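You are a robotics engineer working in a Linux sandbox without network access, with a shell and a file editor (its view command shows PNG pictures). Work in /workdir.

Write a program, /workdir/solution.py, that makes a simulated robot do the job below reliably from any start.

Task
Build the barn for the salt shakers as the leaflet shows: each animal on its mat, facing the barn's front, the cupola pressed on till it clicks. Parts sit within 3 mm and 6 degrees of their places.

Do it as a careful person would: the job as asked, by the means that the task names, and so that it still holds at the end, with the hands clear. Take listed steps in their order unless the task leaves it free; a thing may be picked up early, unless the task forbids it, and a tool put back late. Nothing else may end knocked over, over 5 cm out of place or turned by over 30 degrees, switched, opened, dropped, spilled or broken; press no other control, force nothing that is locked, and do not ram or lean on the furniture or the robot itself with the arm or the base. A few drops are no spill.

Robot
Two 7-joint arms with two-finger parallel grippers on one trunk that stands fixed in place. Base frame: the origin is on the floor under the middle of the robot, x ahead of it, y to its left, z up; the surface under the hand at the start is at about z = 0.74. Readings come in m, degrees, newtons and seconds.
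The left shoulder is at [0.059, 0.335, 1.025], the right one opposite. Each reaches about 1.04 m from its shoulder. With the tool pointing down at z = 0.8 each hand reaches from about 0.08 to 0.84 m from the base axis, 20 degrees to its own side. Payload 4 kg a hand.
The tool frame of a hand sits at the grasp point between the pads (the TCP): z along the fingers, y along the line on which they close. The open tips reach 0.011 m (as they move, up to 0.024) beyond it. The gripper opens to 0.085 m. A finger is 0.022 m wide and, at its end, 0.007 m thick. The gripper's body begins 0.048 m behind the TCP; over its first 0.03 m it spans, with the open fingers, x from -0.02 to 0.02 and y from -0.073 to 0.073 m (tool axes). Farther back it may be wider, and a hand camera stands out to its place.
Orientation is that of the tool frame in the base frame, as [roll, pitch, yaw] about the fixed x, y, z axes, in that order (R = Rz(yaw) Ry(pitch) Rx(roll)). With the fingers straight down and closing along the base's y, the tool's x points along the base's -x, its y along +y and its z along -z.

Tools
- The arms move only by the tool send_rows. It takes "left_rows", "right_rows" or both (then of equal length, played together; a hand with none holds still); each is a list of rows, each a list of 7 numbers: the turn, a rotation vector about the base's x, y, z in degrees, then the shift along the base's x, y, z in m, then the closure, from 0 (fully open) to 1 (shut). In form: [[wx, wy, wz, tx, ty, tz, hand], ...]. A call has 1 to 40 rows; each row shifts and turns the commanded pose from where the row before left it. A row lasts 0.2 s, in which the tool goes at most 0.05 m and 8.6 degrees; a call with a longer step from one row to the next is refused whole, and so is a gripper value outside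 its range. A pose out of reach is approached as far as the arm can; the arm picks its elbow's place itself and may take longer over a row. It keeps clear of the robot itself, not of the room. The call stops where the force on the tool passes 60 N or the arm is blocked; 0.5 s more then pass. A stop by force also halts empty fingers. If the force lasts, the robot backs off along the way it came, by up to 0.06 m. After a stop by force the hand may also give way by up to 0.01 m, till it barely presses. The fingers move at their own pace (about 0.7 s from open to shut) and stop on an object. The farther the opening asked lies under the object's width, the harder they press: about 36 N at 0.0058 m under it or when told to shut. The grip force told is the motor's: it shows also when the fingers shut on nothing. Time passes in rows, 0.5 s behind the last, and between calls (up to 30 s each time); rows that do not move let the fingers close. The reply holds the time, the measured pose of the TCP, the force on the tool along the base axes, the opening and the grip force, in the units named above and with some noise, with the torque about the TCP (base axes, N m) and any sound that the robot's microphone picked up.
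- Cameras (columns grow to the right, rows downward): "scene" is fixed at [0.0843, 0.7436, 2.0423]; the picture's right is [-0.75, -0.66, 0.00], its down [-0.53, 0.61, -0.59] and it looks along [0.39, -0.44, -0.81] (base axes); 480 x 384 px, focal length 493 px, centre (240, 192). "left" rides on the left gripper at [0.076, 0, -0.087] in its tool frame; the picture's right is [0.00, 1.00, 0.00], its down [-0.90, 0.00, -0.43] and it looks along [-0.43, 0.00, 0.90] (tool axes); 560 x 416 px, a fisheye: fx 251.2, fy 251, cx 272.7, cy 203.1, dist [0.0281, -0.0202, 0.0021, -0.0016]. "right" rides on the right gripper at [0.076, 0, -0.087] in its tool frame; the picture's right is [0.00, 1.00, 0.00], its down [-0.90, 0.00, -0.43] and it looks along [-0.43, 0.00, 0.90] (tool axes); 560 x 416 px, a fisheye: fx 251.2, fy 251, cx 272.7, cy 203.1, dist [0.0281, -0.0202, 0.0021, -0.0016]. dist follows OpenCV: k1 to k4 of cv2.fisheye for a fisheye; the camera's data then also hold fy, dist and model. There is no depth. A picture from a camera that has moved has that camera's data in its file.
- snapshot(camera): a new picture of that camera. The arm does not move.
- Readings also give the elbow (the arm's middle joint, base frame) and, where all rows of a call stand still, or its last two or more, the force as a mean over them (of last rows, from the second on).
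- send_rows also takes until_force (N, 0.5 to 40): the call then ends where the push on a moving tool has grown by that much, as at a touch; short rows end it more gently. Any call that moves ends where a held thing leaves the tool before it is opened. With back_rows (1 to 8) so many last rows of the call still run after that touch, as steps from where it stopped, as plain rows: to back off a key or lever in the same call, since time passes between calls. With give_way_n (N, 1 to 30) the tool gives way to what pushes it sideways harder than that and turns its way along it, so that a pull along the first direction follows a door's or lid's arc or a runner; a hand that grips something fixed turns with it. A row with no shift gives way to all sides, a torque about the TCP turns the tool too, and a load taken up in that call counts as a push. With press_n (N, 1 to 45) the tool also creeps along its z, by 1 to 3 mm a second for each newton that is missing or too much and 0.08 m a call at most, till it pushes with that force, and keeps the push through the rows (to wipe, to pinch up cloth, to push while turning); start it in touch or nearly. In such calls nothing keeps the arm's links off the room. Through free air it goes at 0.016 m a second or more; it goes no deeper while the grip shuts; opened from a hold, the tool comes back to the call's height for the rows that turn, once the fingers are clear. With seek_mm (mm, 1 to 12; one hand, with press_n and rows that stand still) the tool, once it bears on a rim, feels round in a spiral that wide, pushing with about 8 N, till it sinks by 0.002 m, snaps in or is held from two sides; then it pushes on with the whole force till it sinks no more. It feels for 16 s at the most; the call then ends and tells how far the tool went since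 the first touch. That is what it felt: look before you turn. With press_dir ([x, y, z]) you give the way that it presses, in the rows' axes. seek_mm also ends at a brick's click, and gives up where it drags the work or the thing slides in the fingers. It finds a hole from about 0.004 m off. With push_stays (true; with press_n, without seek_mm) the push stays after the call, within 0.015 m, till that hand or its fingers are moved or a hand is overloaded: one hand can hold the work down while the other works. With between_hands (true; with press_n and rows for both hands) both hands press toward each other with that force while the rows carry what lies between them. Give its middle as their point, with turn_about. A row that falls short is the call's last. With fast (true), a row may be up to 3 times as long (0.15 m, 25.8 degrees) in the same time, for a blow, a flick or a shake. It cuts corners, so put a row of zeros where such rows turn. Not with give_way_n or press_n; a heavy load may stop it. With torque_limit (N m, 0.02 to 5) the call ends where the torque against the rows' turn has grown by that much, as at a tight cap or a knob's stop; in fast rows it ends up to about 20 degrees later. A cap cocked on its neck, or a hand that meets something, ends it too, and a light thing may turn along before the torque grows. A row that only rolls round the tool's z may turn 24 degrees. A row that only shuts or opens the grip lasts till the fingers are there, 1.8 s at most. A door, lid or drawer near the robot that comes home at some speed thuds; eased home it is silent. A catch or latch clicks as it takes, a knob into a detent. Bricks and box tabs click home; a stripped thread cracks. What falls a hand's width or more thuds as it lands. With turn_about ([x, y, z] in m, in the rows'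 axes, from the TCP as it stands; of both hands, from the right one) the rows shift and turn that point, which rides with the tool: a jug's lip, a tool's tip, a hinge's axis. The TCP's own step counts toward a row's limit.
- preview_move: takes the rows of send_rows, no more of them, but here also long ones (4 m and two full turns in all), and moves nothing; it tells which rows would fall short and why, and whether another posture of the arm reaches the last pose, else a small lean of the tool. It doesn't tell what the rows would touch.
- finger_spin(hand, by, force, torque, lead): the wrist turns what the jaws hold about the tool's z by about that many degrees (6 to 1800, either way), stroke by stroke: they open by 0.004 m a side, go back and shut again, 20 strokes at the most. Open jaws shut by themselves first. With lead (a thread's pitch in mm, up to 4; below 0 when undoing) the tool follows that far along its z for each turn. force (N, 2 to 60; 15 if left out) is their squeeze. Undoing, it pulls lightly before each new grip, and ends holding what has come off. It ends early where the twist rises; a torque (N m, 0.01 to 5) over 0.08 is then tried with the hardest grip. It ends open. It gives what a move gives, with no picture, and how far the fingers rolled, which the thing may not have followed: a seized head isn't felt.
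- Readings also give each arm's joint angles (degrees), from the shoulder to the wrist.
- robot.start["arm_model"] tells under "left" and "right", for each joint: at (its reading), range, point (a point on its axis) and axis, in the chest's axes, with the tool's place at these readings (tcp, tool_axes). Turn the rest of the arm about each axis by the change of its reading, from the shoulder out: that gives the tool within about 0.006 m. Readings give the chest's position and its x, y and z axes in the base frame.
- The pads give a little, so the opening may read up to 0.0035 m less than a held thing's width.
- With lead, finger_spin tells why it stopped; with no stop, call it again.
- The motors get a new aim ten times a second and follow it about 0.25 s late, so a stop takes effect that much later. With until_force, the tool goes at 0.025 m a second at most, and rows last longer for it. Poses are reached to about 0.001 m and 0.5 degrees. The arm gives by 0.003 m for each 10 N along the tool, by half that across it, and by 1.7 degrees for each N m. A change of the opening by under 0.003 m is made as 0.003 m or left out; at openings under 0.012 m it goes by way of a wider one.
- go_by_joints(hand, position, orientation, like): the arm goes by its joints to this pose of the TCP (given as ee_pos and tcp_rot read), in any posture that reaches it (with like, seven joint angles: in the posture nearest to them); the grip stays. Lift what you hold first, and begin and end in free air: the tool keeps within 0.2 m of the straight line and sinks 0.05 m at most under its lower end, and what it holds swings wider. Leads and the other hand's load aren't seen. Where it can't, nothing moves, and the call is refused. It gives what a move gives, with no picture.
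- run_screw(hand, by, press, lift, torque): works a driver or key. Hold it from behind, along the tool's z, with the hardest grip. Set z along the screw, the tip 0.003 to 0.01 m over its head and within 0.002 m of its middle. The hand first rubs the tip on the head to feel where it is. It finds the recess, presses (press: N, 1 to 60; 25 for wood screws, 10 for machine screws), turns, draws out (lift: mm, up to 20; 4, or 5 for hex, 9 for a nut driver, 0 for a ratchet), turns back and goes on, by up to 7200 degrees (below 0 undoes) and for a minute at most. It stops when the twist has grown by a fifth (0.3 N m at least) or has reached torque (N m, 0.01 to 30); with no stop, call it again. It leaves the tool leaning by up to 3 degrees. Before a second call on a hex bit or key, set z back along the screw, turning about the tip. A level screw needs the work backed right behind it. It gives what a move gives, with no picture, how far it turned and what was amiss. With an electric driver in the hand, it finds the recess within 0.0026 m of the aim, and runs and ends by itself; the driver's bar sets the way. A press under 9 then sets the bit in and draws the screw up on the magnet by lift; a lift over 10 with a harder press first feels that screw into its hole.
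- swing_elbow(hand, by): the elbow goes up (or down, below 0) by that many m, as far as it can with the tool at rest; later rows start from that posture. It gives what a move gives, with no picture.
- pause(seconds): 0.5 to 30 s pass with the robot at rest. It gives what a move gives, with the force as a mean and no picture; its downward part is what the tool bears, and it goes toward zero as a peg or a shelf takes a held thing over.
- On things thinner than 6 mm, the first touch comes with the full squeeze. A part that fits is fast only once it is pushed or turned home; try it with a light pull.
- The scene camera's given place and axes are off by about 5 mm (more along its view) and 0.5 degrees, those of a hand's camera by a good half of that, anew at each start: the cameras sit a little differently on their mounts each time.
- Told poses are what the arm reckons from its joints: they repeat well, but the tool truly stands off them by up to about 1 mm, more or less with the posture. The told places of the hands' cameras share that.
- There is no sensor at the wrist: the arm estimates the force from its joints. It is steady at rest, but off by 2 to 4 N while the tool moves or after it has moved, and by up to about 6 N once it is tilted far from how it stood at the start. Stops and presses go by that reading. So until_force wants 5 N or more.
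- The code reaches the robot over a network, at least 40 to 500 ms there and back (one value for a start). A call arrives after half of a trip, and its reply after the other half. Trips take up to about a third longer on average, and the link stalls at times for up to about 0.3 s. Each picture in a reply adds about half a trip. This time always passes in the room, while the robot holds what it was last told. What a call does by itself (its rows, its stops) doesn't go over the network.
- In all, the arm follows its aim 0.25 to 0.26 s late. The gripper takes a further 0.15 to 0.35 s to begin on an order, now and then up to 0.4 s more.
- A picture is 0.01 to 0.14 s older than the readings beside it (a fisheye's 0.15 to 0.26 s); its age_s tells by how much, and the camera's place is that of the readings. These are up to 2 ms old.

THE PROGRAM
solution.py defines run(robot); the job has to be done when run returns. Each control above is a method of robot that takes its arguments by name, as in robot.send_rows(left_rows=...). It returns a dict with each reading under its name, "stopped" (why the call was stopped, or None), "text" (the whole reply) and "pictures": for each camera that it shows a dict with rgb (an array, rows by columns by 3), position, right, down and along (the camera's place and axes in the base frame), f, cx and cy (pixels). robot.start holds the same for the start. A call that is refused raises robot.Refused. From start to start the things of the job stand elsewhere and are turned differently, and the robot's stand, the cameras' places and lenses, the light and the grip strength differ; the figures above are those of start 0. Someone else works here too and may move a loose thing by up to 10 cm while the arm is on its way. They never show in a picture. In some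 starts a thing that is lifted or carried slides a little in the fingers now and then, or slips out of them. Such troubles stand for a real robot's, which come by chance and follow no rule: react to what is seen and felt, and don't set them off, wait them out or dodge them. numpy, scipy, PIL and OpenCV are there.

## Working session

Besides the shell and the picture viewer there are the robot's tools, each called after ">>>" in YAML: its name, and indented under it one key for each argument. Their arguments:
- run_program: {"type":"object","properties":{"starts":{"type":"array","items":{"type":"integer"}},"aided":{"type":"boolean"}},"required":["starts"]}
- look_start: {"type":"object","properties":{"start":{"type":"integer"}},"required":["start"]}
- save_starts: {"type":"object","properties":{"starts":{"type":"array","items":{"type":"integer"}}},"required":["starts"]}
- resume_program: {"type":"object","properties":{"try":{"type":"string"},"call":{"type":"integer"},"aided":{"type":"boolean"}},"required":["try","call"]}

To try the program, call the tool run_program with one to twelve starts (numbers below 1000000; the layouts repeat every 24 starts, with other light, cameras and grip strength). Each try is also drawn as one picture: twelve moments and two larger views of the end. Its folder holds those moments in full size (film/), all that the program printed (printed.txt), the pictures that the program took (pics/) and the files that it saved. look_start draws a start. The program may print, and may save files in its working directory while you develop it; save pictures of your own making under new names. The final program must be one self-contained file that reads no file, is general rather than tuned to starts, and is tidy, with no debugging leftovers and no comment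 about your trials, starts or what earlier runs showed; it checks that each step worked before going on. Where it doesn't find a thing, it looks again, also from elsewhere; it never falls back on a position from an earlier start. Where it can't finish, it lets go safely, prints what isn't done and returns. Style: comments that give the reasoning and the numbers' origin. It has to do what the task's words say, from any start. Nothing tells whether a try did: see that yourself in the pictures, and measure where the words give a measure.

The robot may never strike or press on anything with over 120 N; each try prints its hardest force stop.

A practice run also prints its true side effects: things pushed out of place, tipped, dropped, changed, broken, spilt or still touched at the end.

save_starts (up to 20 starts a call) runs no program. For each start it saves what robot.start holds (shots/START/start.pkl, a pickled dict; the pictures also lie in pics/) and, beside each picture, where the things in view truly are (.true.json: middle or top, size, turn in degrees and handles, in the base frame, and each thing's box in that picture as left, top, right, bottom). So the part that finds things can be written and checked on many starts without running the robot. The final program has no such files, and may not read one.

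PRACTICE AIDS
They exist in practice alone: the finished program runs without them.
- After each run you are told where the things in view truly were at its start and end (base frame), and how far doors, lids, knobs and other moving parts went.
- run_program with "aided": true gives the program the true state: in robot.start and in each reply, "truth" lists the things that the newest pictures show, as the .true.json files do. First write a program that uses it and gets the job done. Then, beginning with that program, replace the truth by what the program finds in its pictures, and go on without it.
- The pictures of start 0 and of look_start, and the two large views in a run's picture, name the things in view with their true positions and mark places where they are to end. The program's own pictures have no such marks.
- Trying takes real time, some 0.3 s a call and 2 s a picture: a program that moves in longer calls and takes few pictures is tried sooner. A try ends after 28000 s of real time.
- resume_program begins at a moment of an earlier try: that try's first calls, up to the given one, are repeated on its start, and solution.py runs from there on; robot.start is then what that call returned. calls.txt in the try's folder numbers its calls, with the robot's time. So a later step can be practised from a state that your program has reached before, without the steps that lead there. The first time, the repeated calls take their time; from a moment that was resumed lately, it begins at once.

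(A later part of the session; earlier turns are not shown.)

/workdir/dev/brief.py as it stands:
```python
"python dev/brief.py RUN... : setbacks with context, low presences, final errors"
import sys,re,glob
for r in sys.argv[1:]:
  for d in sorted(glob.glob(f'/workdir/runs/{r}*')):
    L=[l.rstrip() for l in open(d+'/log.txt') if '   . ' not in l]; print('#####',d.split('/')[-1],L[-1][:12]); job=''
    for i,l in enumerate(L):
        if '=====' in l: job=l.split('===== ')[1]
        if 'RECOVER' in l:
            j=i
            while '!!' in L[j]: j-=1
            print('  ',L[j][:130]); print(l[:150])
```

>>> run_program:
  starts: [58,60,54,51,53,65,50,44,45,46,47,48]
  aided: true

```text
start 58: the program ran to its end; ended at 1341 s after 515 calls; force stops 0; side effects: none; picture: runs/020_start58/film.png
truly, at the start (base frame, m): barn base middle [0.758, -0.12, 0.75], turned -147.0 degrees; back wall middle [0.806, 0.23, 0.796], turned -93.0 degrees; end wall middle [0.709, 0.291, 0.8], turned -93.0 degrees; end wall middle [0.703, 0.181, 0.8], turned -93.0 degrees; stall divider middle [0.659, 0.294, 0.776], turned -93.0 degrees; stall divider middle [0.653, 0.184, 0.776], turned -93.0 degrees; stall gate middle [0.612, 0.34, 0.765], turned -93.0 degrees; stall gate middle [0.606, 0.242, 0.765], turned -93.0 degrees; stall gate middle [0.6, 0.144, 0.765], turned -93.0 degrees; barn gable middle [0.756, 0.233, 0.805], turned -93.0 degrees; loft rail middle [0.556, 0.245, 0.762], turned -93.0 degrees; loft floor middle [0.625, -0.433, 0.76], turned -89.0 degrees; barn roof middle [0.844, -0.413, 0.819], turned 139.0 degrees; weather vane middle [0.477, 0.17, 0.745], turned -80.0 degrees; farm cow shaker middle [0.495, -0.095, 0.77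], turned -81.0 degrees; farm pig shaker middle [0.539, 0.014, 0.759], turned -16.0 degrees
truly, at the end (base frame, m): barn base middle [0.609, -0.085, 0.75], turned -90.0 degrees; back wall middle [0.655, -0.086, 0.8], turned -90.0 degrees; end wall middle [0.615, 0.039, 0.804], turned 180.0 degrees; end wall middle [0.614, -0.21, 0.804], turned 0.0 degrees; stall divider middle [0.615, -0.044, 0.78], turned 179.0 degrees; stall divider middle [0.614, -0.127, 0.78], turned -1.0 degrees; stall gate middle [0.57, -0.002, 0.769], turned -91.0 degrees; stall gate middle [0.571, -0.085, 0.769], turned -90.0 degrees; stall gate middle [0.57, -0.169, 0.769], turned -90.0 degrees; loft rail middle [0.576, -0.085, 0.868], turned -90.0 degrees; loft floor middle [0.615, -0.085, 0.87], turned -90.0 degrees; barn roof middle [0.614, -0.085, 0.931], turned -91.0 degrees; weather vane middle [0.615, -0.086, 1.044], turned -91.0 degrees; farm rabbit shaker middle [0.612, -0.168, 0.796], turned -90.0 degrees; cupola middle [0.614, -0.085, 1.019], turned -36.0 degrees
The barn is built.
calls 515 t 1341 cpu 160

start 60: the program ran to its end; ended at 1533 s after 592 calls; force stops 0; side effects: none; picture: runs/020_start60/film.png
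truly, at the start (base frame, m): barn base middle [0.776, 0.067, 0.75], turned -5.0 degrees; back wall middle [0.706, 0.394, 0.796], turned -90.0 degrees; end wall middle [0.606, 0.449, 0.8], turned -90.0 degrees; end wall middle [0.606, 0.339, 0.8], turned -90.0 degrees; stall divider middle [0.556, 0.449, 0.776], turned -90.0 degrees; stall divider middle [0.556, 0.339, 0.776], turned -90.0 degrees; stall gate middle [0.506, 0.492, 0.765], turned -90.0 degrees; stall gate middle [0.506, 0.394, 0.765], turned -90.0 degrees; stall gate middle [0.506, 0.296, 0.765], turned -90.0 degrees; barn gable middle [0.656, 0.394, 0.805], turned -90.0 degrees; loft rail middle [0.456, 0.394, 0.762], turned -90.0 degrees; loft floor middle [0.533, -0.24, 0.76], turned -91.0 degrees; barn roof middle [0.787, -0.188, 0.819], turned 76.0 degrees; weather vane middle [0.409, 0.298, 0.745], turned -151.0 degrees; farm cow shaker middle [0.549, -0.011, 0.77], turned 74.0 degrees; farm pig shaker middle [0.452, 0.078, 0.759], turned 119.0 degrees
truly, at the end (base frame, m): barn base middle [0.571, 0.081, 0.75], turned -91.0 degrees; back wall middle [0.618, 0.08, 0.8], turned -91.0 degrees; end wall middle [0.578, 0.205, 0.804], turned 179.0 degrees; end wall middle [0.575, -0.044, 0.804], turned -1.0 degrees; stall divider middle [0.575, 0.04, 0.78], turned 179.0 degrees; stall gate middle [0.532, 0.081, 0.769], turned -91.0 degrees; stall gate middle [0.531, -0.002, 0.769], turned -91.0 degrees; loft rail middle [0.539, 0.081, 0.868], turned -90.0 degrees; loft floor middle [0.577, 0.081, 0.87], turned 89.0 degrees; barn roof middle [0.577, 0.081, 0.931], turned 89.0 degrees; weather vane middle [0.409, 0.298, 0.745], turned -151.0 degrees; farm pig shaker middle [0.572, 0.081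, 0.779], turned -90.0 degrees; farm rabbit shaker middle [0.573, -0.002, 0.796], turned -91.0 degrees; farm owl shaker middle [0.577, 0.042, 0.896], turned -90.0 degrees; cupola middle [0.577, 0.081, 1.019], turned -173.0 degrees; parts holder middle [0.58, 0.394, 0.748], turned -90.0 degrees
Setback with the vane: the vane has no grasp that takes it to its place.
Setback with the vane: the vane has no grasp that takes it to its place.
Setback with the vane: the vane has no grasp that takes it to its place.
Setback with the vane: the vane has no grasp that takes it to its place.
Setback with the vane: there is less room for the fingers at the vane than there seemed to be.
Setback with the vane: the vane has no grasp that takes it to its place.
Setback with the vane: the vane has no grasp that takes it to its place.
Setback with the vane: the vane has no grasp that takes it to its place.
Setback with the vane: the vane has no grasp that takes it to its place.
Setback with the vane: the vane has no grasp that takes it to its place.
Not done: the vane.
calls 592 t 1533 cpu 215

start 54: the program ran to its end; ended at 1401 s after 576 calls; force stops 0; side effects: none; picture: runs/020_start54/film.png
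truly, at the start (base frame, m): barn base middle [0.702, -0.037, 0.75], turned 178.0 degrees; back wall middle [0.746, 0.286, 0.796], turned -92.0 degrees; end wall middle [0.648, 0.345, 0.8], turned -92.0 degrees; end wall middle [0.644, 0.235, 0.8], turned -92.0 degrees; stall divider middle [0.598, 0.346, 0.776], turned -92.0 degrees; stall divider middle [0.594, 0.236, 0.776], turned -92.0 degrees; stall gate middle [0.549, 0.391, 0.765], turned -92.0 degrees; stall gate middle [0.546, 0.293, 0.765], turned -92.0 degrees; stall gate middle [0.543, 0.195, 0.765], turned -92.0 degrees; barn gable middle [0.696, 0.288, 0.805], turned -92.0 degrees; loft rail middle [0.496, 0.294, 0.762], turned -92.0 degrees; loft floor middle [0.597, -0.376, 0.76], turned -98.0 degrees; barn roof middle [0.874, -0.262, 0.819], turned 100.0 degrees; weather vane middle [0.531, -0.185, 0.745], turned 161.0 degrees; farm cow shaker middle [0.492, -0.008, 0.77], turned -89.0 degrees; farm pig shaker middle [0.416, -0.011, 0.759], turned -128.0 degrees
truly, at the end (base frame, m): barn base middle [0.61, -0.041, 0.75], turned -89.0 degrees; back wall middle [0.656, -0.04, 0.8], turned -90.0 degrees; end wall middle [0.614, 0.084, 0.804], turned -179.0 degrees; end wall middle [0.616, -0.165, 0.804], turned -179.0 degrees; stall divider middle [0.615, -0.082, 0.78], turned 0.0 degrees; stall gate middle [0.569, 0.041, 0.769], turned -90.0 degrees; stall gate middle [0.57, -0.041, 0.769], turned -89.0 degrees; stall gate middle [0.572, -0.124, 0.769], turned -89.0 degrees; loft floor middle [0.615, -0.04, 0.87], turned -89.0 degrees; barn roof middle [0.615, -0.04, 0.931], turned 91.0 degrees; weather vane middle [0.615, -0.041, 1.044], turned -89.0 degrees; farm pig shaker middle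 [0.611, -0.04, 0.779], turned -89.0 degrees; farm rabbit shaker middle [0.614, -0.125, 0.796], turned -90.0 degrees; cupola middle [0.615, -0.04, 1.019], turned 30.0 degrees
Setback with the rabbit: the rabbit is not quite in its place.
Setback with the left gate: the left gate is not quite in its place.
Setback with the left gate: the left gate has no grasp that takes it to its place.
The barn is built.
calls 576 t 1401 cpu 175

start 51: the program ran to its end; ended at 1578 s after 560 calls; force stops 0; side effects: none; picture: runs/020_start51/film.png
truly, at the start (base frame, m): barn base middle [0.761, -0.014, 0.75], turned 40.0 degrees; back wall middle [0.696, 0.396, 0.796], turned -89.0 degrees; end wall middle [0.595, 0.45, 0.8], turned -89.0 degrees; end wall middle [0.597, 0.34, 0.8], turned -89.0 degrees; stall divider middle [0.545, 0.449, 0.776], turned -89.0 degrees; stall divider middle [0.547, 0.339, 0.776], turned -89.0 degrees; stall gate middle [0.495, 0.492, 0.765], turned -89.0 degrees; stall gate middle [0.496, 0.394, 0.765], turned -89.0 degrees; stall gate middle [0.497, 0.296, 0.765], turned -89.0 degrees; barn gable middle [0.646, 0.395, 0.805], turned -89.0 degrees; loft rail middle [0.446, 0.393, 0.762], turned -89.0 degrees; loft floor middle [0.49, -0.29, 0.76], turned -90.0 degrees; barn roof middle [0.78, -0.328, 0.819], turned -82.0 degrees; weather vane middle [0.542, 0.218, 0.745], turned 91.0 degrees; farm cow shaker middle [0.553, 0.072, 0.77], turned -48.0 degrees; farm pig shaker middle [0.356, 0.061, 0.759], turned 72.0 degrees
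truly, at the end (base frame, m): barn base middle [0.589, 0.035, 0.75], turned -89.0 degrees; back wall middle [0.636, 0.035, 0.8], turned -90.0 degrees; end wall middle [0.593, 0.159, 0.804], turned -180.0 degrees; end wall middle [0.595, -0.09, 0.804], turned -180.0 degrees; stall divider middle [0.594, 0.077, 0.78], turned -179.0 degrees; stall divider middle [0.594, -0.007, 0.78], turned -180.0 degrees; stall gate middle [0.549, 0.118, 0.769], turned -90.0 degrees; stall gate middle [0.55, 0.034, 0.769], turned -90.0 degrees; stall gate middle [0.551, -0.049, 0.769], turned -89.0 degrees; barn gable middle [0.632, 0.034, 0.911], turned -90.0 degrees; loft rail middle [0.556, 0.034, 0.868], turned -90.0 degrees; loft floor middle [0.594, 0.034, 0.87], turned 90.0 degrees; barn roof middle [0.594, 0.034, 0.931], turned -90.0 degrees; weather vane middle [0.595, 0.034, 1.044], turned -90.0 degrees; farm cow shaker middle [0.588, 0.118, 0.79], turned -90.0 degrees; farm pig shaker middle [0.589, 0.034, 0.779], turned -89.0 degrees
Setback with the hen: the hen is not quite in its place.
Setback with the owl: the base is not where it was.
The barn is built.
calls 560 t 1578 cpu 179

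start 53: the program ran to its end; ended at 1637 s after 583 calls; force stops 0; side effects: none; picture: runs/020_start53/film.png
truly, at the start (base frame, m): barn base middle [0.848, 0.023, 0.75], turned 34.0 degrees; back wall middle [0.744, 0.342, 0.796], turned -85.0 degrees; end wall middle [0.639, 0.388, 0.8], turned -85.0 degrees; end wall middle [0.649, 0.278, 0.8], turned -85.0 degrees; stall divider middle [0.59, 0.384, 0.776], turned -85.0 degrees; stall divider middle [0.599, 0.274, 0.776], turned -85.0 degrees; stall gate middle [0.536, 0.422, 0.765], turned -85.0 degrees; stall gate middle [0.545, 0.324, 0.765], turned -85.0 degrees; stall gate middle [0.553, 0.227, 0.765], turned -85.0 degrees; barn gable middle [0.694, 0.338, 0.805], turned -85.0 degrees; loft rail middle [0.495, 0.32, 0.762], turned -85.0 degrees; loft floor middle [0.608, -0.249, 0.76], turned -88.0 degrees; barn roof middle [0.785, -0.312, 0.819], turned 60.0 degrees; weather vane middle [0.569, 0.525, 0.745], turned -28.0 degrees; farm cow shaker middle [0.61, -0.012, 0.77], turned -94.0 degrees; farm pig shaker middle [0.506, 0.013, 0.759], turned -133.0 degrees
truly, at the end (base frame, m): barn base middle [0.471, -0.01, 0.75], turned -100.0 degrees; back wall middle [0.517, -0.019, 0.8], turned -100.0 degrees; end wall middle [0.498, 0.112, 0.804], turned 169.0 degrees; end wall middle [0.454, -0.134, 0.804], turned -10.0 degrees; stall divider middle [0.483, 0.029, 0.78], turned 170.0 degrees; stall divider middle [0.469, -0.052, 0.78], turned 170.0 degrees; stall gate middle [0.447, 0.078, 0.769], turned -101.0 degrees; stall gate middle [0.433, -0.004, 0.769], turned -100.0 degrees; stall gate middle [0.418, -0.085, 0.769], turned -101.0 degrees; barn gable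 middle [0.514, -0.018, 0.911], turned -100.0 degrees; loft rail middle [0.439, -0.005, 0.868], turned -100.0 degrees; loft floor middle [0.476, -0.011, 0.87], turned 80.0 degrees; barn roof middle [0.476, -0.011, 0.931], turned 80.0 degrees; weather vane middle [0.477, -0.011, 1.044], turned -100.0 degrees; farm cow shaker middle [0.484, 0.072, 0.79], turned -101.0 degrees; farm pig shaker middle [0.471, -0.011, 0.779], turned -100.0 degrees
The barn is built.
calls 583 t 1637 cpu 176

start 65: the program ran to its end; ended at 1299 s after 508 calls; force stops 0; side effects: none; picture: runs/020_start65/film.png
truly, at the start (base frame, m): barn base middle [0.688, -0.128, 0.75], turned -176.0 degrees; back wall middle [0.673, 0.256, 0.796], turned -94.0 degrees; end wall middle [0.577, 0.317, 0.8], turned -94.0 degrees; end wall middle [0.57, 0.207, 0.8], turned -94.0 degrees; stall divider middle [0.527, 0.321, 0.776], turned -94.0 degrees; stall divider middle [0.52, 0.211, 0.776], turned -94.0 degrees; stall gate middle [0.48, 0.367, 0.765], turned -94.0 degrees; stall gate middle [0.474, 0.269, 0.765], turned -94.0 degrees; stall gate middle [0.467, 0.171, 0.765], turned -94.0 degrees; barn gable middle [0.623, 0.259, 0.805], turned -94.0 degrees; loft rail middle [0.424, 0.272, 0.762], turned -94.0 degrees; loft floor middle [0.525, -0.45, 0.76], turned -90.0 degrees; barn roof middle [0.79, -0.342, 0.819], turned -94.0 degrees; weather vane middle [0.409, -0.149, 0.745], turned 94.0 degrees; farm cow shaker middle [0.563, 0.038, 0.77], turned 32.0 degrees; farm pig shaker middle [0.482, -0.003, 0.759], turned -89.0 degrees
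truly, at the end (base frame, m): barn base middle [0.61, -0.071, 0.75], turned -90.0 degrees; back wall middle [0.657, -0.07, 0.8], turned -90.0 degrees; end wall middle [0.615, 0.054, 0.804], turned -180.0 degrees; end wall middle [0.616, -0.195, 0.804], turned -180.0 degrees; stall divider middle [0.616, -0.029, 0.78], turned -180.0 degrees; stall divider middle [0.616, -0.113, 0.78], turned -180.0 degrees; stall gate middle [0.571, 0.012, 0.769], turned -90.0 degrees; stall gate middle [0.572, -0.071, 0.769], turned -90.0 degrees; stall gate middle [0.572, -0.154, 0.769], turned -90.0 degrees; loft rail middle [0.578, -0.07, 0.868], turned -90.0 degrees; loft floor middle [0.616, -0.07, 0.87], turned -90.0 degrees; barn roof middle [0.617, -0.07, 0.931], turned -90.0 degrees; weather vane middle [0.617, -0.07, 1.044], turned -90.0 degrees; farm cow shaker middle [0.61, 0.014, 0.79], turned -90.0 degrees; farm pig shaker middle [0.612, -0.069, 0.779], turned -89.0 degrees; farm rabbit shaker middle [0.615, -0.155, 0.796], turned -88.0 degrees
Setback with the owl: the owl is not where it was.
The barn is built.
calls 508 t 1299 cpu 160

start 50: the program ran to its end; ended at 1442 s after 566 calls; force stops 0; side effects: none; picture: runs/020_start50/film.png
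truly, at the start (base frame, m): barn base middle [0.797, -0.108, 0.75], turned -37.0 degrees; back wall middle [0.677, 0.271, 0.796], turned -91.0 degrees; end wall middle [0.578, 0.328, 0.8], turned -91.0 degrees; end wall middle [0.575, 0.218, 0.8], turned -91.0 degrees; stall divider middle [0.528, 0.329, 0.776], turned -91.0 degrees; stall divider middle [0.525, 0.219, 0.776], turned -91.0 degrees; stall gate middle [0.479, 0.373, 0.765], turned -91.0 degrees; stall gate middle [0.477, 0.275, 0.765], turned -91.0 degrees; stall gate middle [0.474, 0.177, 0.765], turned -91.0 degrees; barn gable middle [0.627, 0.272, 0.805], turned -91.0 degrees; loft rail middle [0.427, 0.277, 0.762], turned -91.0 degrees; loft floor middle [0.551, -0.373, 0.76], turned -91.0 degrees; barn roof middle [0.843, -0.346, 0.819], turned 161.0 degrees; farm cow shaker middle [0.514, -0.091, 0.77], turned 156.0 degrees; farm pig shaker middle [0.521, -0.011, 0.759], turned -59.0 degrees; farm rabbit shaker middle [0.432, -0.37, 0.776], turned -49.0 degrees
truly, at the end (base frame, m): barn base middle [0.591, -0.041, 0.75], turned -90.0 degrees; back wall middle [0.638, -0.041, 0.8], turned -90.0 degrees; end wall middle [0.596, 0.084, 0.804], turned -180.0 degrees; end wall middle [0.597, -0.166, 0.804], turned 179.0 degrees; stall divider middle [0.596, 0.0, 0.78], turned 0.0 degrees; stall divider middle [0.597, -0.082, 0.78], turned 0.0 degrees; stall gate middle [0.552, 0.042, 0.769], turned -90.0 degrees; stall gate middle [0.553, -0.041, 0.769], turned -90.0 degrees; stall gate middle [0.552, -0.124, 0.769], turned -90.0 degrees; barn gable middle [0.635, -0.041, 0.911], turned -90.0 degrees; loft rail middle [0.559, -0.041, 0.868], turned -90.0 degrees; loft floor middle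 [0.597, -0.041, 0.87], turned -90.0 degrees; barn roof middle [0.597, -0.041, 0.931], turned -90.0 degrees; weather vane middle [0.721, 0.29, 0.745], turned -114.0 degrees; farm cow shaker middle [0.591, 0.042, 0.79], turned -91.0 degrees; farm rabbit shaker middle [0.595, -0.125, 0.796], turned -90.0 degrees
Setback with the hen: the hen has slipped out of the fingers.
Setback with the roof: the right hand stays 126 mm and 39 degrees off its aim.
Setback with the cupola's click: the right hand stays 23 mm and 18 degrees off its aim.
Setback with the cupola's click: the right hand stays 7 mm and 1 degrees off its aim.
Setback with the cupola's click: the right hand stays 2 mm and 1 degrees off its aim.
Setback with the cupola's click: the right hand stays 7 mm and 0 degrees off its aim.
Setback with the cupola's click: the right hand stays 4 mm and 1 degrees off its aim.
Setback with the cupola's click: the right hand stays 7 mm and 1 degrees off its aim.
Setback with the cupola's click: the right hand stays 4 mm and 1 degrees off its aim.
Setback with the cupola's click: the right hand stays 3 mm and 1 degrees off its aim.
Setback with the cupola's click: the right hand stays 8 mm and 1 degrees off its aim.
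Setback with the cupola's click: the right hand stays 5 mm and 1 degrees off its aim.
Not done: the vane, the cupola's click.
calls 566 t 1442 cpu 176

start 44: the program ran to its end; ended at 1569 s after 601 calls; force stops 0; side effects: none; picture: runs/020_start44/film.png
truly, at the start (base frame, m): barn base middle [0.703, -0.052, 0.75], turned -1.0 degrees; back wall middle [0.66, 0.273, 0.796], turned -99.0 degrees; end wall middle [0.571, 0.344, 0.8], turned -99.0 degrees; end wall middle [0.553, 0.235, 0.8], turned -99.0 degrees; stall divider middle [0.521, 0.352, 0.776], turned -99.0 degrees; stall divider middle [0.503, 0.243, 0.776], turned -99.0 degrees; stall gate middle [0.479, 0.402, 0.765], turned -99.0 degrees; stall gate middle [0.463, 0.306, 0.765], turned -99.0 degrees; stall gate middle [0.447, 0.209, 0.765], turned -99.0 degrees; barn gable middle [0.611, 0.281, 0.805], turned -99.0 degrees; loft rail middle [0.414, 0.314, 0.762], turned -99.0 degrees; loft floor middle [0.554, -0.293, 0.76], turned -98.0 degrees; barn roof middle [0.779, -0.387, 0.819], turned -67.0 degrees; weather vane middle [0.734, 0.085, 0.745], turned -42.0 degrees; farm cow shaker middle [0.504, -0.008, 0.77], turned -94.0 degrees; farm pig shaker middle [0.464, 0.093, 0.759], turned -77.0 degrees
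truly, at the end (base frame, m): barn base middle [0.649, -0.041, 0.75], turned -60.0 degrees; back wall middle [0.69, -0.018, 0.8], turned -61.0 degrees; end wall middle [0.593, 0.07, 0.804], turned 30.0 degrees; stall gate middle [0.575, 0.012, 0.769], turned -60.0 degrees; stall gate middle [0.615, -0.06, 0.769], turned -60.0 degrees; stall gate middle [0.657, -0.133, 0.769], turned -60.0 degrees; loft floor middle [0.655, -0.039, 0.87], turned -60.0 degrees; barn roof middle [0.654, -0.039, 0.931], turned -60.0 degrees; weather vane middle [0.734, 0.105, 0.745], turned -152.0 degrees; cupola middle [0.655, -0.039, 1.019], turned 46.0 degrees; parts holder middle [0.537, 0.293, 0.748], turned -99.0 degrees
Setback with the rail: the rail has slipped out of the fingers.
Setback with the vane: the vane has no grasp that takes it to its place.
Setback with the vane: the vane has no grasp that takes it to its place.
Setback with the vane: the vane has no grasp that takes it to its place.
Setback with the vane: the vane has no grasp that takes it to its place.
Setback with the vane: the vane has no grasp that takes it to its place.
Setback with the vane: the vane has no grasp that takes it to its place.
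Setback with the vane: the vane has no grasp that takes it to its place.
Setback with the vane: the vane has no grasp that takes it to its place.
Setback with the vane: the vane has no grasp that takes it to its place.
Setback with the vane: the vane has no grasp that takes it to its place.
Not done: the vane.
calls 601 t 1569 cpu 233

start 45: the program ran to its end; ended at 1640 s after 631 calls; force stops 0; side effects: none; picture: runs/020_start45/film.png
truly, at the start (base frame, m): barn base middle [0.621, -0.02, 0.75], turned -13.0 degrees; back wall middle [0.554, 0.332, 0.796], turned -92.0 degrees; end wall middle [0.456, 0.39, 0.8], turned -92.0 degrees; end wall middle [0.453, 0.28, 0.8], turned -92.0 degrees; stall divider middle [0.406, 0.391, 0.776], turned -92.0 degrees; stall divider middle [0.403, 0.281, 0.776], turned -92.0 degrees; stall gate middle [0.357, 0.436, 0.765], turned -92.0 degrees; stall gate middle [0.354, 0.338, 0.765], turned -92.0 degrees; stall gate middle [0.352, 0.24, 0.765], turned -92.0 degrees; barn gable middle [0.504, 0.334, 0.805], turned -92.0 degrees; loft rail middle [0.304, 0.339, 0.762], turned -92.0 degrees; loft floor middle [0.451, -0.39, 0.76], turned -91.0 degrees; barn roof middle [0.644, -0.357, 0.819], turned 81.0 degrees; weather vane middle [0.321, 0.028, 0.745], turned 72.0 degrees; farm cow shaker middle [0.443, 0.153, 0.77], turned -34.0 degrees; farm pig shaker middle [0.394, 0.074, 0.759], turned 7.0 degrees
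truly, at the end (base frame, m): barn base middle [0.55, -0.026, 0.75], turned -90.0 degrees; back wall middle [0.597, -0.026, 0.8], turned -90.0 degrees; end wall middle [0.554, 0.099, 0.804], turned -180.0 degrees; end wall middle [0.556, -0.15, 0.804], turned -180.0 degrees; stall divider middle [0.555, 0.016, 0.78], turned 0.0 degrees; stall divider middle [0.555, -0.068, 0.78], turned -180.0 degrees; stall gate middle [0.51, 0.057, 0.769], turned -90.0 degrees; stall gate middle [0.511, -0.026, 0.769], turned -90.0 degrees; stall gate middle [0.511, -0.109, 0.769], turned -90.0 degrees; barn gable middle [0.593, -0.025, 0.911], turned -90.0 degrees; loft rail middle [0.517, -0.025, 0.868], turned -90.0 degrees; loft floor middle [0.555, -0.025, 0.87], turned -90.0 degrees; barn roof middle [0.556, -0.025, 0.931], turned 90.0 degrees; weather vane middle [0.467, -0.101, 0.75], turned 78.0 degrees; farm cow shaker middle [0.549, 0.059, 0.79], turned -89.0 degrees; farm pig shaker middle [0.551, -0.026, 0.779], turned -90.0 degrees
Setback with the left gate: the left gate has slipped out of the fingers.
Setback with the vane: the vane let the fingers close to 0 mm, not to 3.
Setback with the vane: the vane sits so in the fingers that the other hand cannot take it.
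Setback with the vane: the vane has slipped out of the fingers.
Setback with the vane: the vane has slipped out of the fingers.
Setback with the vane: the vane is not where it was.
Setback with the vane: the vane has slipped out of the fingers.
Setback with the vane: the vane has no grasp that takes it to its place.
Setback with the vane: the fingers did not get down beside the vane.
Setback with the vane: there is less room for the fingers at the vane than there seemed to be.
Setback with the vane: the vane let the fingers close to 0 mm, not to 52.
Not done: the vane.
calls 631 t 1640 cpu 260

start 46: the program ran to its end; ended at 1150 s after 456 calls; force stops 0; side effects: none; picture: runs/020_start46/film.png
truly, at the start (base frame, m): barn base middle [0.572, -0.08, 0.75], turned -97.0 degrees; back wall middle [0.65, 0.245, 0.796], turned -90.0 degrees; end wall middle [0.55, 0.3, 0.8], turned -90.0 degrees; end wall middle [0.55, 0.19, 0.8], turned -90.0 degrees; stall divider middle [0.5, 0.3, 0.776], turned -90.0 degrees; stall divider middle [0.5, 0.19, 0.776], turned -90.0 degrees; stall gate middle [0.45, 0.343, 0.765], turned -90.0 degrees; stall gate middle [0.45, 0.245, 0.765], turned -90.0 degrees; stall gate middle [0.45, 0.147, 0.765], turned -90.0 degrees; barn gable middle [0.6, 0.245, 0.805], turned -90.0 degrees; loft rail middle [0.4, 0.245, 0.762], turned -90.0 degrees; loft floor middle [0.543, -0.423, 0.76], turned -68.0 degrees; barn roof middle [0.85, -0.192, 0.819], turned 122.0 degrees; weather vane middle [0.485, 0.454, 0.745], turned 81.0 degrees; farm cow shaker middle [0.387, -0.099, 0.77], turned -76.0 degrees; farm pig shaker middle [0.428, 0.042, 0.759], turned 0.0 degrees
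truly, at the end (base frame, m): barn base middle [0.572, -0.08, 0.75], turned -97.0 degrees; back wall middle [0.618, -0.086, 0.8], turned -97.0 degrees; end wall middle [0.592, 0.043, 0.804], turned 173.0 degrees; end wall middle [0.563, -0.205, 0.804], turned 173.0 degrees; stall divider middle [0.582, -0.04, 0.78], turned 173.0 degrees; stall divider middle [0.572, -0.122, 0.78], turned 174.0 degrees; stall gate middle [0.543, 0.007, 0.769], turned -97.0 degrees; stall gate middle [0.534, -0.076, 0.769], turned -97.0 degrees; stall gate middle [0.524, -0.158, 0.769], turned -97.0 degrees; barn gable middle [0.616, -0.085, 0.911], turned -97.0 degrees; loft rail middle [0.541, -0.076, 0.868], turned -96.0 degrees; loft floor middle [0.578, -0.081, 0.87], turned -97.0 degrees; barn roof middle [0.578, -0.081, 0.931], turned 83.0 degrees; weather vane middle [0.579, -0.082, 1.044], turned -96.0 degrees; farm cow shaker middle [0.582, 0.002, 0.79], turned -97.0 degrees; farm pig shaker middle [0.574, -0.081, 0.779], turned -97.0 degrees
The barn is built.
calls 456 t 1150 cpu 152

start 47: the program ran to its end; ended at 1474 s after 575 calls; force stops 0; side effects: none; picture: runs/020_start47/film.png
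truly, at the start (base frame, m): barn base middle [0.839, -0.134, 0.75], turned 180.0 degrees; back wall middle [0.71, 0.212, 0.796], turned -96.0 degrees; end wall middle [0.617, 0.278, 0.8], turned -96.0 degrees; end wall middle [0.605, 0.169, 0.8], turned -96.0 degrees; stall divider middle [0.567, 0.283, 0.776], turned -96.0 degrees; stall divider middle [0.555, 0.174, 0.776], turned -96.0 degrees; stall gate middle [0.522, 0.331, 0.765], turned -96.0 degrees; stall gate middle [0.511, 0.234, 0.765], turned -96.0 degrees; stall gate middle [0.501, 0.137, 0.765], turned -96.0 degrees; barn gable middle [0.66, 0.218, 0.805], turned -96.0 degrees; loft rail middle [0.462, 0.239, 0.762], turned -96.0 degrees; loft floor middle [0.601, -0.443, 0.76], turned -84.0 degrees; barn roof middle [0.892, -0.408, 0.819], turned 122.0 degrees; weather vane middle [0.61, -0.109, 0.745], turned 99.0 degrees; farm cow shaker middle [0.48, -0.065, 0.77], turned -171.0 degrees; farm pig shaker middle [0.568, -0.026, 0.759], turned 59.0 degrees
truly, at the end (base frame, m): barn base middle [0.59, -0.099, 0.75], turned -90.0 degrees; back wall middle [0.637, -0.1, 0.8], turned -90.0 degrees; end wall middle [0.595, 0.025, 0.804], turned 180.0 degrees; end wall middle [0.595, -0.224, 0.804], turned 180.0 degrees; stall divider middle [0.595, -0.058, 0.78], turned 0.0 degrees; stall divider middle [0.595, -0.141, 0.78], turned 0.0 degrees; stall gate middle [0.551, -0.016, 0.769], turned -90.0 degrees; stall gate middle [0.551, -0.099, 0.769], turned -90.0 degrees; stall gate middle [0.551, -0.183, 0.769], turned -90.0 degrees; loft rail middle [0.556, -0.1, 0.868], turned -90.0 degrees; loft floor middle [0.595, -0.1, 0.87], turned -90.0 degrees; barn roof middle [0.594, -0.1, 0.931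], turned 90.0 degrees; weather vane middle [0.595, -0.101, 1.044], turned -90.0 degrees; cupola middle [0.595, -0.1, 1.019], turned -163.0 degrees
Setback with the right gate: the base is not where it was.
The barn is built.
calls 575 t 1474 cpu 186

start 48: the program ran to its end; ended at 1396 s after 545 calls; force stops 0; side effects: none; picture: runs/020_start48/film.png
truly, at the start (base frame, m): barn base middle [0.679, -0.003, 0.75], turned 152.0 degrees; back wall middle [0.675, 0.39, 0.796], turned -86.0 degrees; end wall middle [0.571, 0.437, 0.8], turned -86.0 degrees; end wall middle [0.579, 0.327, 0.8], turned -86.0 degrees; stall divider middle [0.521, 0.433, 0.776], turned -86.0 degrees; stall divider middle [0.529, 0.323, 0.776], turned -86.0 degrees; stall gate middle [0.468, 0.472, 0.765], turned -86.0 degrees; stall gate middle [0.475, 0.374, 0.765], turned -86.0 degrees; stall gate middle [0.483, 0.277, 0.765], turned -86.0 degrees; barn gable middle [0.625, 0.386, 0.805], turned -86.0 degrees; loft rail middle [0.425, 0.371, 0.762], turned -86.0 degrees; loft floor middle [0.532, -0.29, 0.76], turned 83.0 degrees; barn roof middle [0.811, -0.313, 0.819], turned 100.0 degrees; weather vane middle [0.679, 0.168, 0.745], turned -178.0 degrees; farm cow shaker middle [0.539, 0.167, 0.77], turned -115.0 degrees; farm pig shaker middle [0.463, 0.053, 0.759], turned -105.0 degrees
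truly, at the end (base frame, m): barn base middle [0.589, 0.05, 0.75], turned -80.0 degrees; back wall middle [0.635, 0.059, 0.8], turned -80.0 degrees; end wall middle [0.572, 0.174, 0.804], turned -169.0 degrees; end wall middle [0.617, -0.071, 0.804], turned -170.0 degrees; stall divider middle [0.587, 0.093, 0.78], turned -170.0 degrees; stall divider middle [0.602, 0.011, 0.78], turned -170.0 degrees; stall gate middle [0.536, 0.125, 0.769], turned -79.0 degrees; stall gate middle [0.551, 0.044, 0.769], turned -80.0 degrees; stall gate middle [0.565, -0.038, 0.769], turned -80.0 degrees; barn gable middle [0.633, 0.058, 0.911], turned -80.0 degrees; loft rail middle [0.558, 0.045, 0.868], turned -80.0 degrees; loft floor middle [0.595, 0.051, 0.87], turned -80.0 degrees; barn roof middle [0.595, 0.051, 0.931], turned 100.0 degrees; weather vane middle [0.595, 0.05, 1.044], turned -79.0 degrees; farm cow shaker middle [0.575, 0.133, 0.79], turned -80.0 degrees; farm pig shaker middle [0.589, 0.051, 0.779], turned -79.0 degrees
Setback with the cow: the cow is not quite in its place.
The barn is built.
calls 545 t 1396 cpu 162
```

```bash
cd /workdir && python dev/brief.py 020
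```

```text
##### 020_start44  600 1559.8 
    407  986.2 refit rack True p0.95 moved [-0.3 -0.   0.   0.1] at [537.6 294.  756.  -99.4]
 411  994.4 !!!!! RECOVER rail the rail has slipped out of the fingers
    514 1293.4 plan vane None cpu 1
 514 1293.4 !!!!! RECOVER vane the vane has no grasp that takes it to its place
    525 1322.3 plan vane None cpu 0
 525 1322.3 !!!!! RECOVER vane the vane has no grasp that takes it to its place
    534 1355.0 plan vane None cpu 0
 534 1355.0 !!!!! RECOVER vane the vane has no grasp that takes it to its place
    544 1389.4 plan vane None cpu 0
 544 1389.4 !!!!! RECOVER vane the vane has no grasp that takes it to its place
    553 1419.9 plan vane None cpu 0
 553 1419.9 !!!!! RECOVER vane the vane has no grasp that takes it to its place
    563 1449.0 plan vane None cpu 0
 563 1449.0 !!!!! RECOVER vane the vane has no grasp that takes it to its place
    573 1477.7 plan vane None cpu 0
 573 1477.7 !!!!! RECOVER vane the vane has no grasp that takes it to its place
    582 1505.2 plan vane None cpu 0
 582 1505.2 !!!!! RECOVER vane the vane has no grasp that takes it to its place
    591 1532.5 plan vane None cpu 0
 591 1532.5 !!!!! RECOVER vane the vane has no grasp that takes it to its place
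##### 020_start45  630 1634.4 
    266  640.6 refit rack True p0.83 moved [-0.4  0.5  0.   0.1] at [430.2 336.2 756.  -91.7]
 270  649.4 !!!!! RECOVER left gate the left gate has slipped out of the fingers
    485 1183.2 GRIP vane right tip [-20.6   0.   14.8] w 3.0 lean 50 open 13 margin 1.9
 490 1193.9 !!!!! RECOVER vane the vane let the fingers close to 0 mm, not to 3
    496 1212.6 measure vane views [495, 496] p0.58 shift [-0.7 -6.9 -8.5 -1.8 -7.1 -3.7] rel
 496 1212.6 !!!!! RECOVER vane the vane sits so in the fingers that the other hand cannot take it
    496 1212.6 measure vane views [495, 496] p0.58 shift [-0.7 -6.9 -8.5 -1.8 -7.1 -3.7] rel
 500 1225.3 !!!!! RECOVER vane the vane has slipped out of the fingers
    526 1290.0 GRIP vane left tip [-17.4   0.   14.8] w 3.0 lean 46 open 23 margin 7.9
 534 1311.6 !!!!! RECOVER vane the vane has slipped out of the fingers
    547 1374.7 refit vane False p0.28 moved [ 0.  0. -0. -0.] at [ 449.8 -176.3  744.3  -84.7]
 547 1374.7 !!!!! RECOVER vane the vane is not where it was
    572 1446.1 GRIP vane right tip [-20.6   0.   14.8] w 3.0 lean 46 open 23 margin 6.2
 582 1472.9 !!!!! RECOVER vane the vane has slipped out of the fingers
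    591 1496.1 plan vane None cpu 0
 591 1496.1 !!!!! RECOVER vane the vane has no grasp that takes it to its place
    607 1577.8 refit vane True p0.72 moved [-0.3  0.4 -0.5  0.1] at [ 459.6 -106.2  745.9   76.4]
 611 1584.0 !!!!! RECOVER vane the fingers did not get down beside the vane
    616 1602.2 refit vane True p0.71 moved [ 0.1  0.  -0.1  0.3] at [ 459.5 -106.   745.9   77.4]
 616 1602.2 !!!!! RECOVER vane there is less room for the fingers at the vane than there seemed to be
##### 020_start46  454 1140.2 
##### 020_start47  573 1464.4 
    288  742.3 refit base False p0.55 moved [0. 0. 0. 0.] at [590.8 -99.6 760.  -89.9]
 290  747.0 !!!!! RECOVER right gate the base is not where it was
##### 020_start48  543 1385.7 
    173  433.0 measure cow views [173, 172] p0.73 shift [-0.8 -0.5  0.9  0.1 -0.2  0.1] rel [-1.2 -1.6  0.6 -0.1 -0.4  0. ]
 173  433.0 !!!!! RECOVER cow the cow is not quite in its place
##### 020_start50  565 1437.8 
    372  929.3 GRIP hen right tip [ -0.  -12.8  39.6] w 15.8 lean 0 open 36 margin 8.0
 378  941.6 !!!!! RECOVER hen the hen has slipped out of the fingers
    477 1223.2 GRIP roof right tip [  2.5   0.  130.7] w 32.0 lean 30 open 52 margin 5.4
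 483 1241.5 !!!!! RECOVER roof the right hand stays 126 mm and 39 degrees off its aim
    518 1316.8 ===== click_on
 520 1323.7 !!!!! RECOVER cupola's click the right hand stays 23 mm and 18 degrees off its aim
    522 1329.6 ===== click_on
 525 1335.5 !!!!! RECOVER cupola's click the right hand stays 7 mm and 1 degrees off its aim
    527 1341.5 ===== click_on
 530 1349.2 !!!!! RECOVER cupola's click the right hand stays 2 mm and 1 degrees off its aim
    532 1355.1 ===== click_on
 535 1361.0 !!!!! RECOVER cupola's click the right hand stays 7 mm and 0 degrees off its aim
    537 1367.0 ===== click_on
 540 1374.3 !!!!! RECOVER cupola's click the right hand stays 4 mm and 1 degrees off its aim
    542 1380.2 ===== click_on
 545 1386.3 !!!!! RECOVER cupola's click the right hand stays 7 mm and 1 degrees off its aim
    547 1392.3 ===== click_on
 550 1399.6 !!!!! RECOVER cupola's click the right hand stays 4 mm and 1 degrees off its aim
    552 1405.5 ===== click_on
 555 1413.8 !!!!! RECOVER cupola's click the right hand stays 3 mm and 1 degrees off its aim
    557 1419.7 ===== click_on
 560 1425.6 !!!!! RECOVER cupola's click the right hand stays 8 mm and 1 degrees off its aim
##### 020_start51  558 1566.2 
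    383 1062.6 measure hen views [383, 382] p0.76 shift [ 0.4 -0.8  0.4  1.  -0.4  1. ] rel [ 1.6 -1.7 -0.2  0.9 -0.2  1. ]
 383 1062.6 !!!!! RECOVER hen the hen is not quite in its place
    423 1174.1 refit base False p0.67 moved [ 0.  0.  0. -0.] at [588.5  34.  760.  -89.5]
 424 1177.8 !!!!! RECOVER owl the base is not where it was
##### 020_start53  580 1623.2 
##### 020_start54  574 1390.6 
    193  465.5 measure rabbit views [193, 192] p0.77 shift [ 0.6  1.  -0.6 -0.4 -0.   0.3] rel [-1.6  0.8 -0.5 -0.6  0.   0.3]
 193  465.5 !!!!! RECOVER rabbit the rabbit is not quite in its place
    326  783.9 measure left gate views [326, 325] p0.79 shift [-2.   0.2  3.  -0.2  3.3 -0.5] rel [ 0.7  0.5  5.  -0.1  5.  -0. ]
 326  783.9 !!!!! RECOVER left gate the left gate is not quite in its place
    329  796.7 plan left gate None cpu 1
 329  796.7 !!!!! RECOVER left gate the left gate has no grasp that takes it to its place
##### 020_start58  513 1330.2 
##### 020_start60  590 1522.9 
    482 1244.0 plan vane None cpu 0
 482 1244.0 !!!!! RECOVER vane the vane has no grasp that takes it to its place
    492 1270.0 plan vane None cpu 0
 492 1270.0 !!!!! RECOVER vane the vane has no grasp that takes it to its place
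    506 1307.2 plan vane None cpu 0
 506 1307.2 !!!!! RECOVER vane the vane has no grasp that takes it to its place
    519 1341.2 plan vane None cpu 0
 519 1341.2 !!!!! RECOVER vane the vane has no grasp that takes it to its place
    536 1388.6 refit vane True p0.82 moved [-0.1 -0.  -0.3  0. ] at [ 413.5  290.7  746.2 -150.3]
 536 1388.6 !!!!! RECOVER vane there is less room for the fingers at the vane than there seemed to be
    538 1394.0 plan vane None cpu 0
 538 1394.0 !!!!! RECOVER vane the vane has no grasp that takes it to its place
    550 1421.6 plan vane None cpu 0
 550 1421.6 !!!!! RECOVER vane the vane has no grasp that takes it to its place
    563 1454.4 plan vane None cpu 0
 563 1454.4 !!!!! RECOVER vane the vane has no grasp that takes it to its place
    577 1488.8 plan vane None cpu 0
 577 1488.8 !!!!! RECOVER vane the vane has no grasp that takes it to its place
##### 020_start65  506 1288.8 
    369  941.1 refit owl False p0.09 moved [0. 0. 0. 0.] at [ 487.8 -123.3  740.  -123.7]
 369  941.1 !!!!! RECOVER owl the owl is not where it was
```

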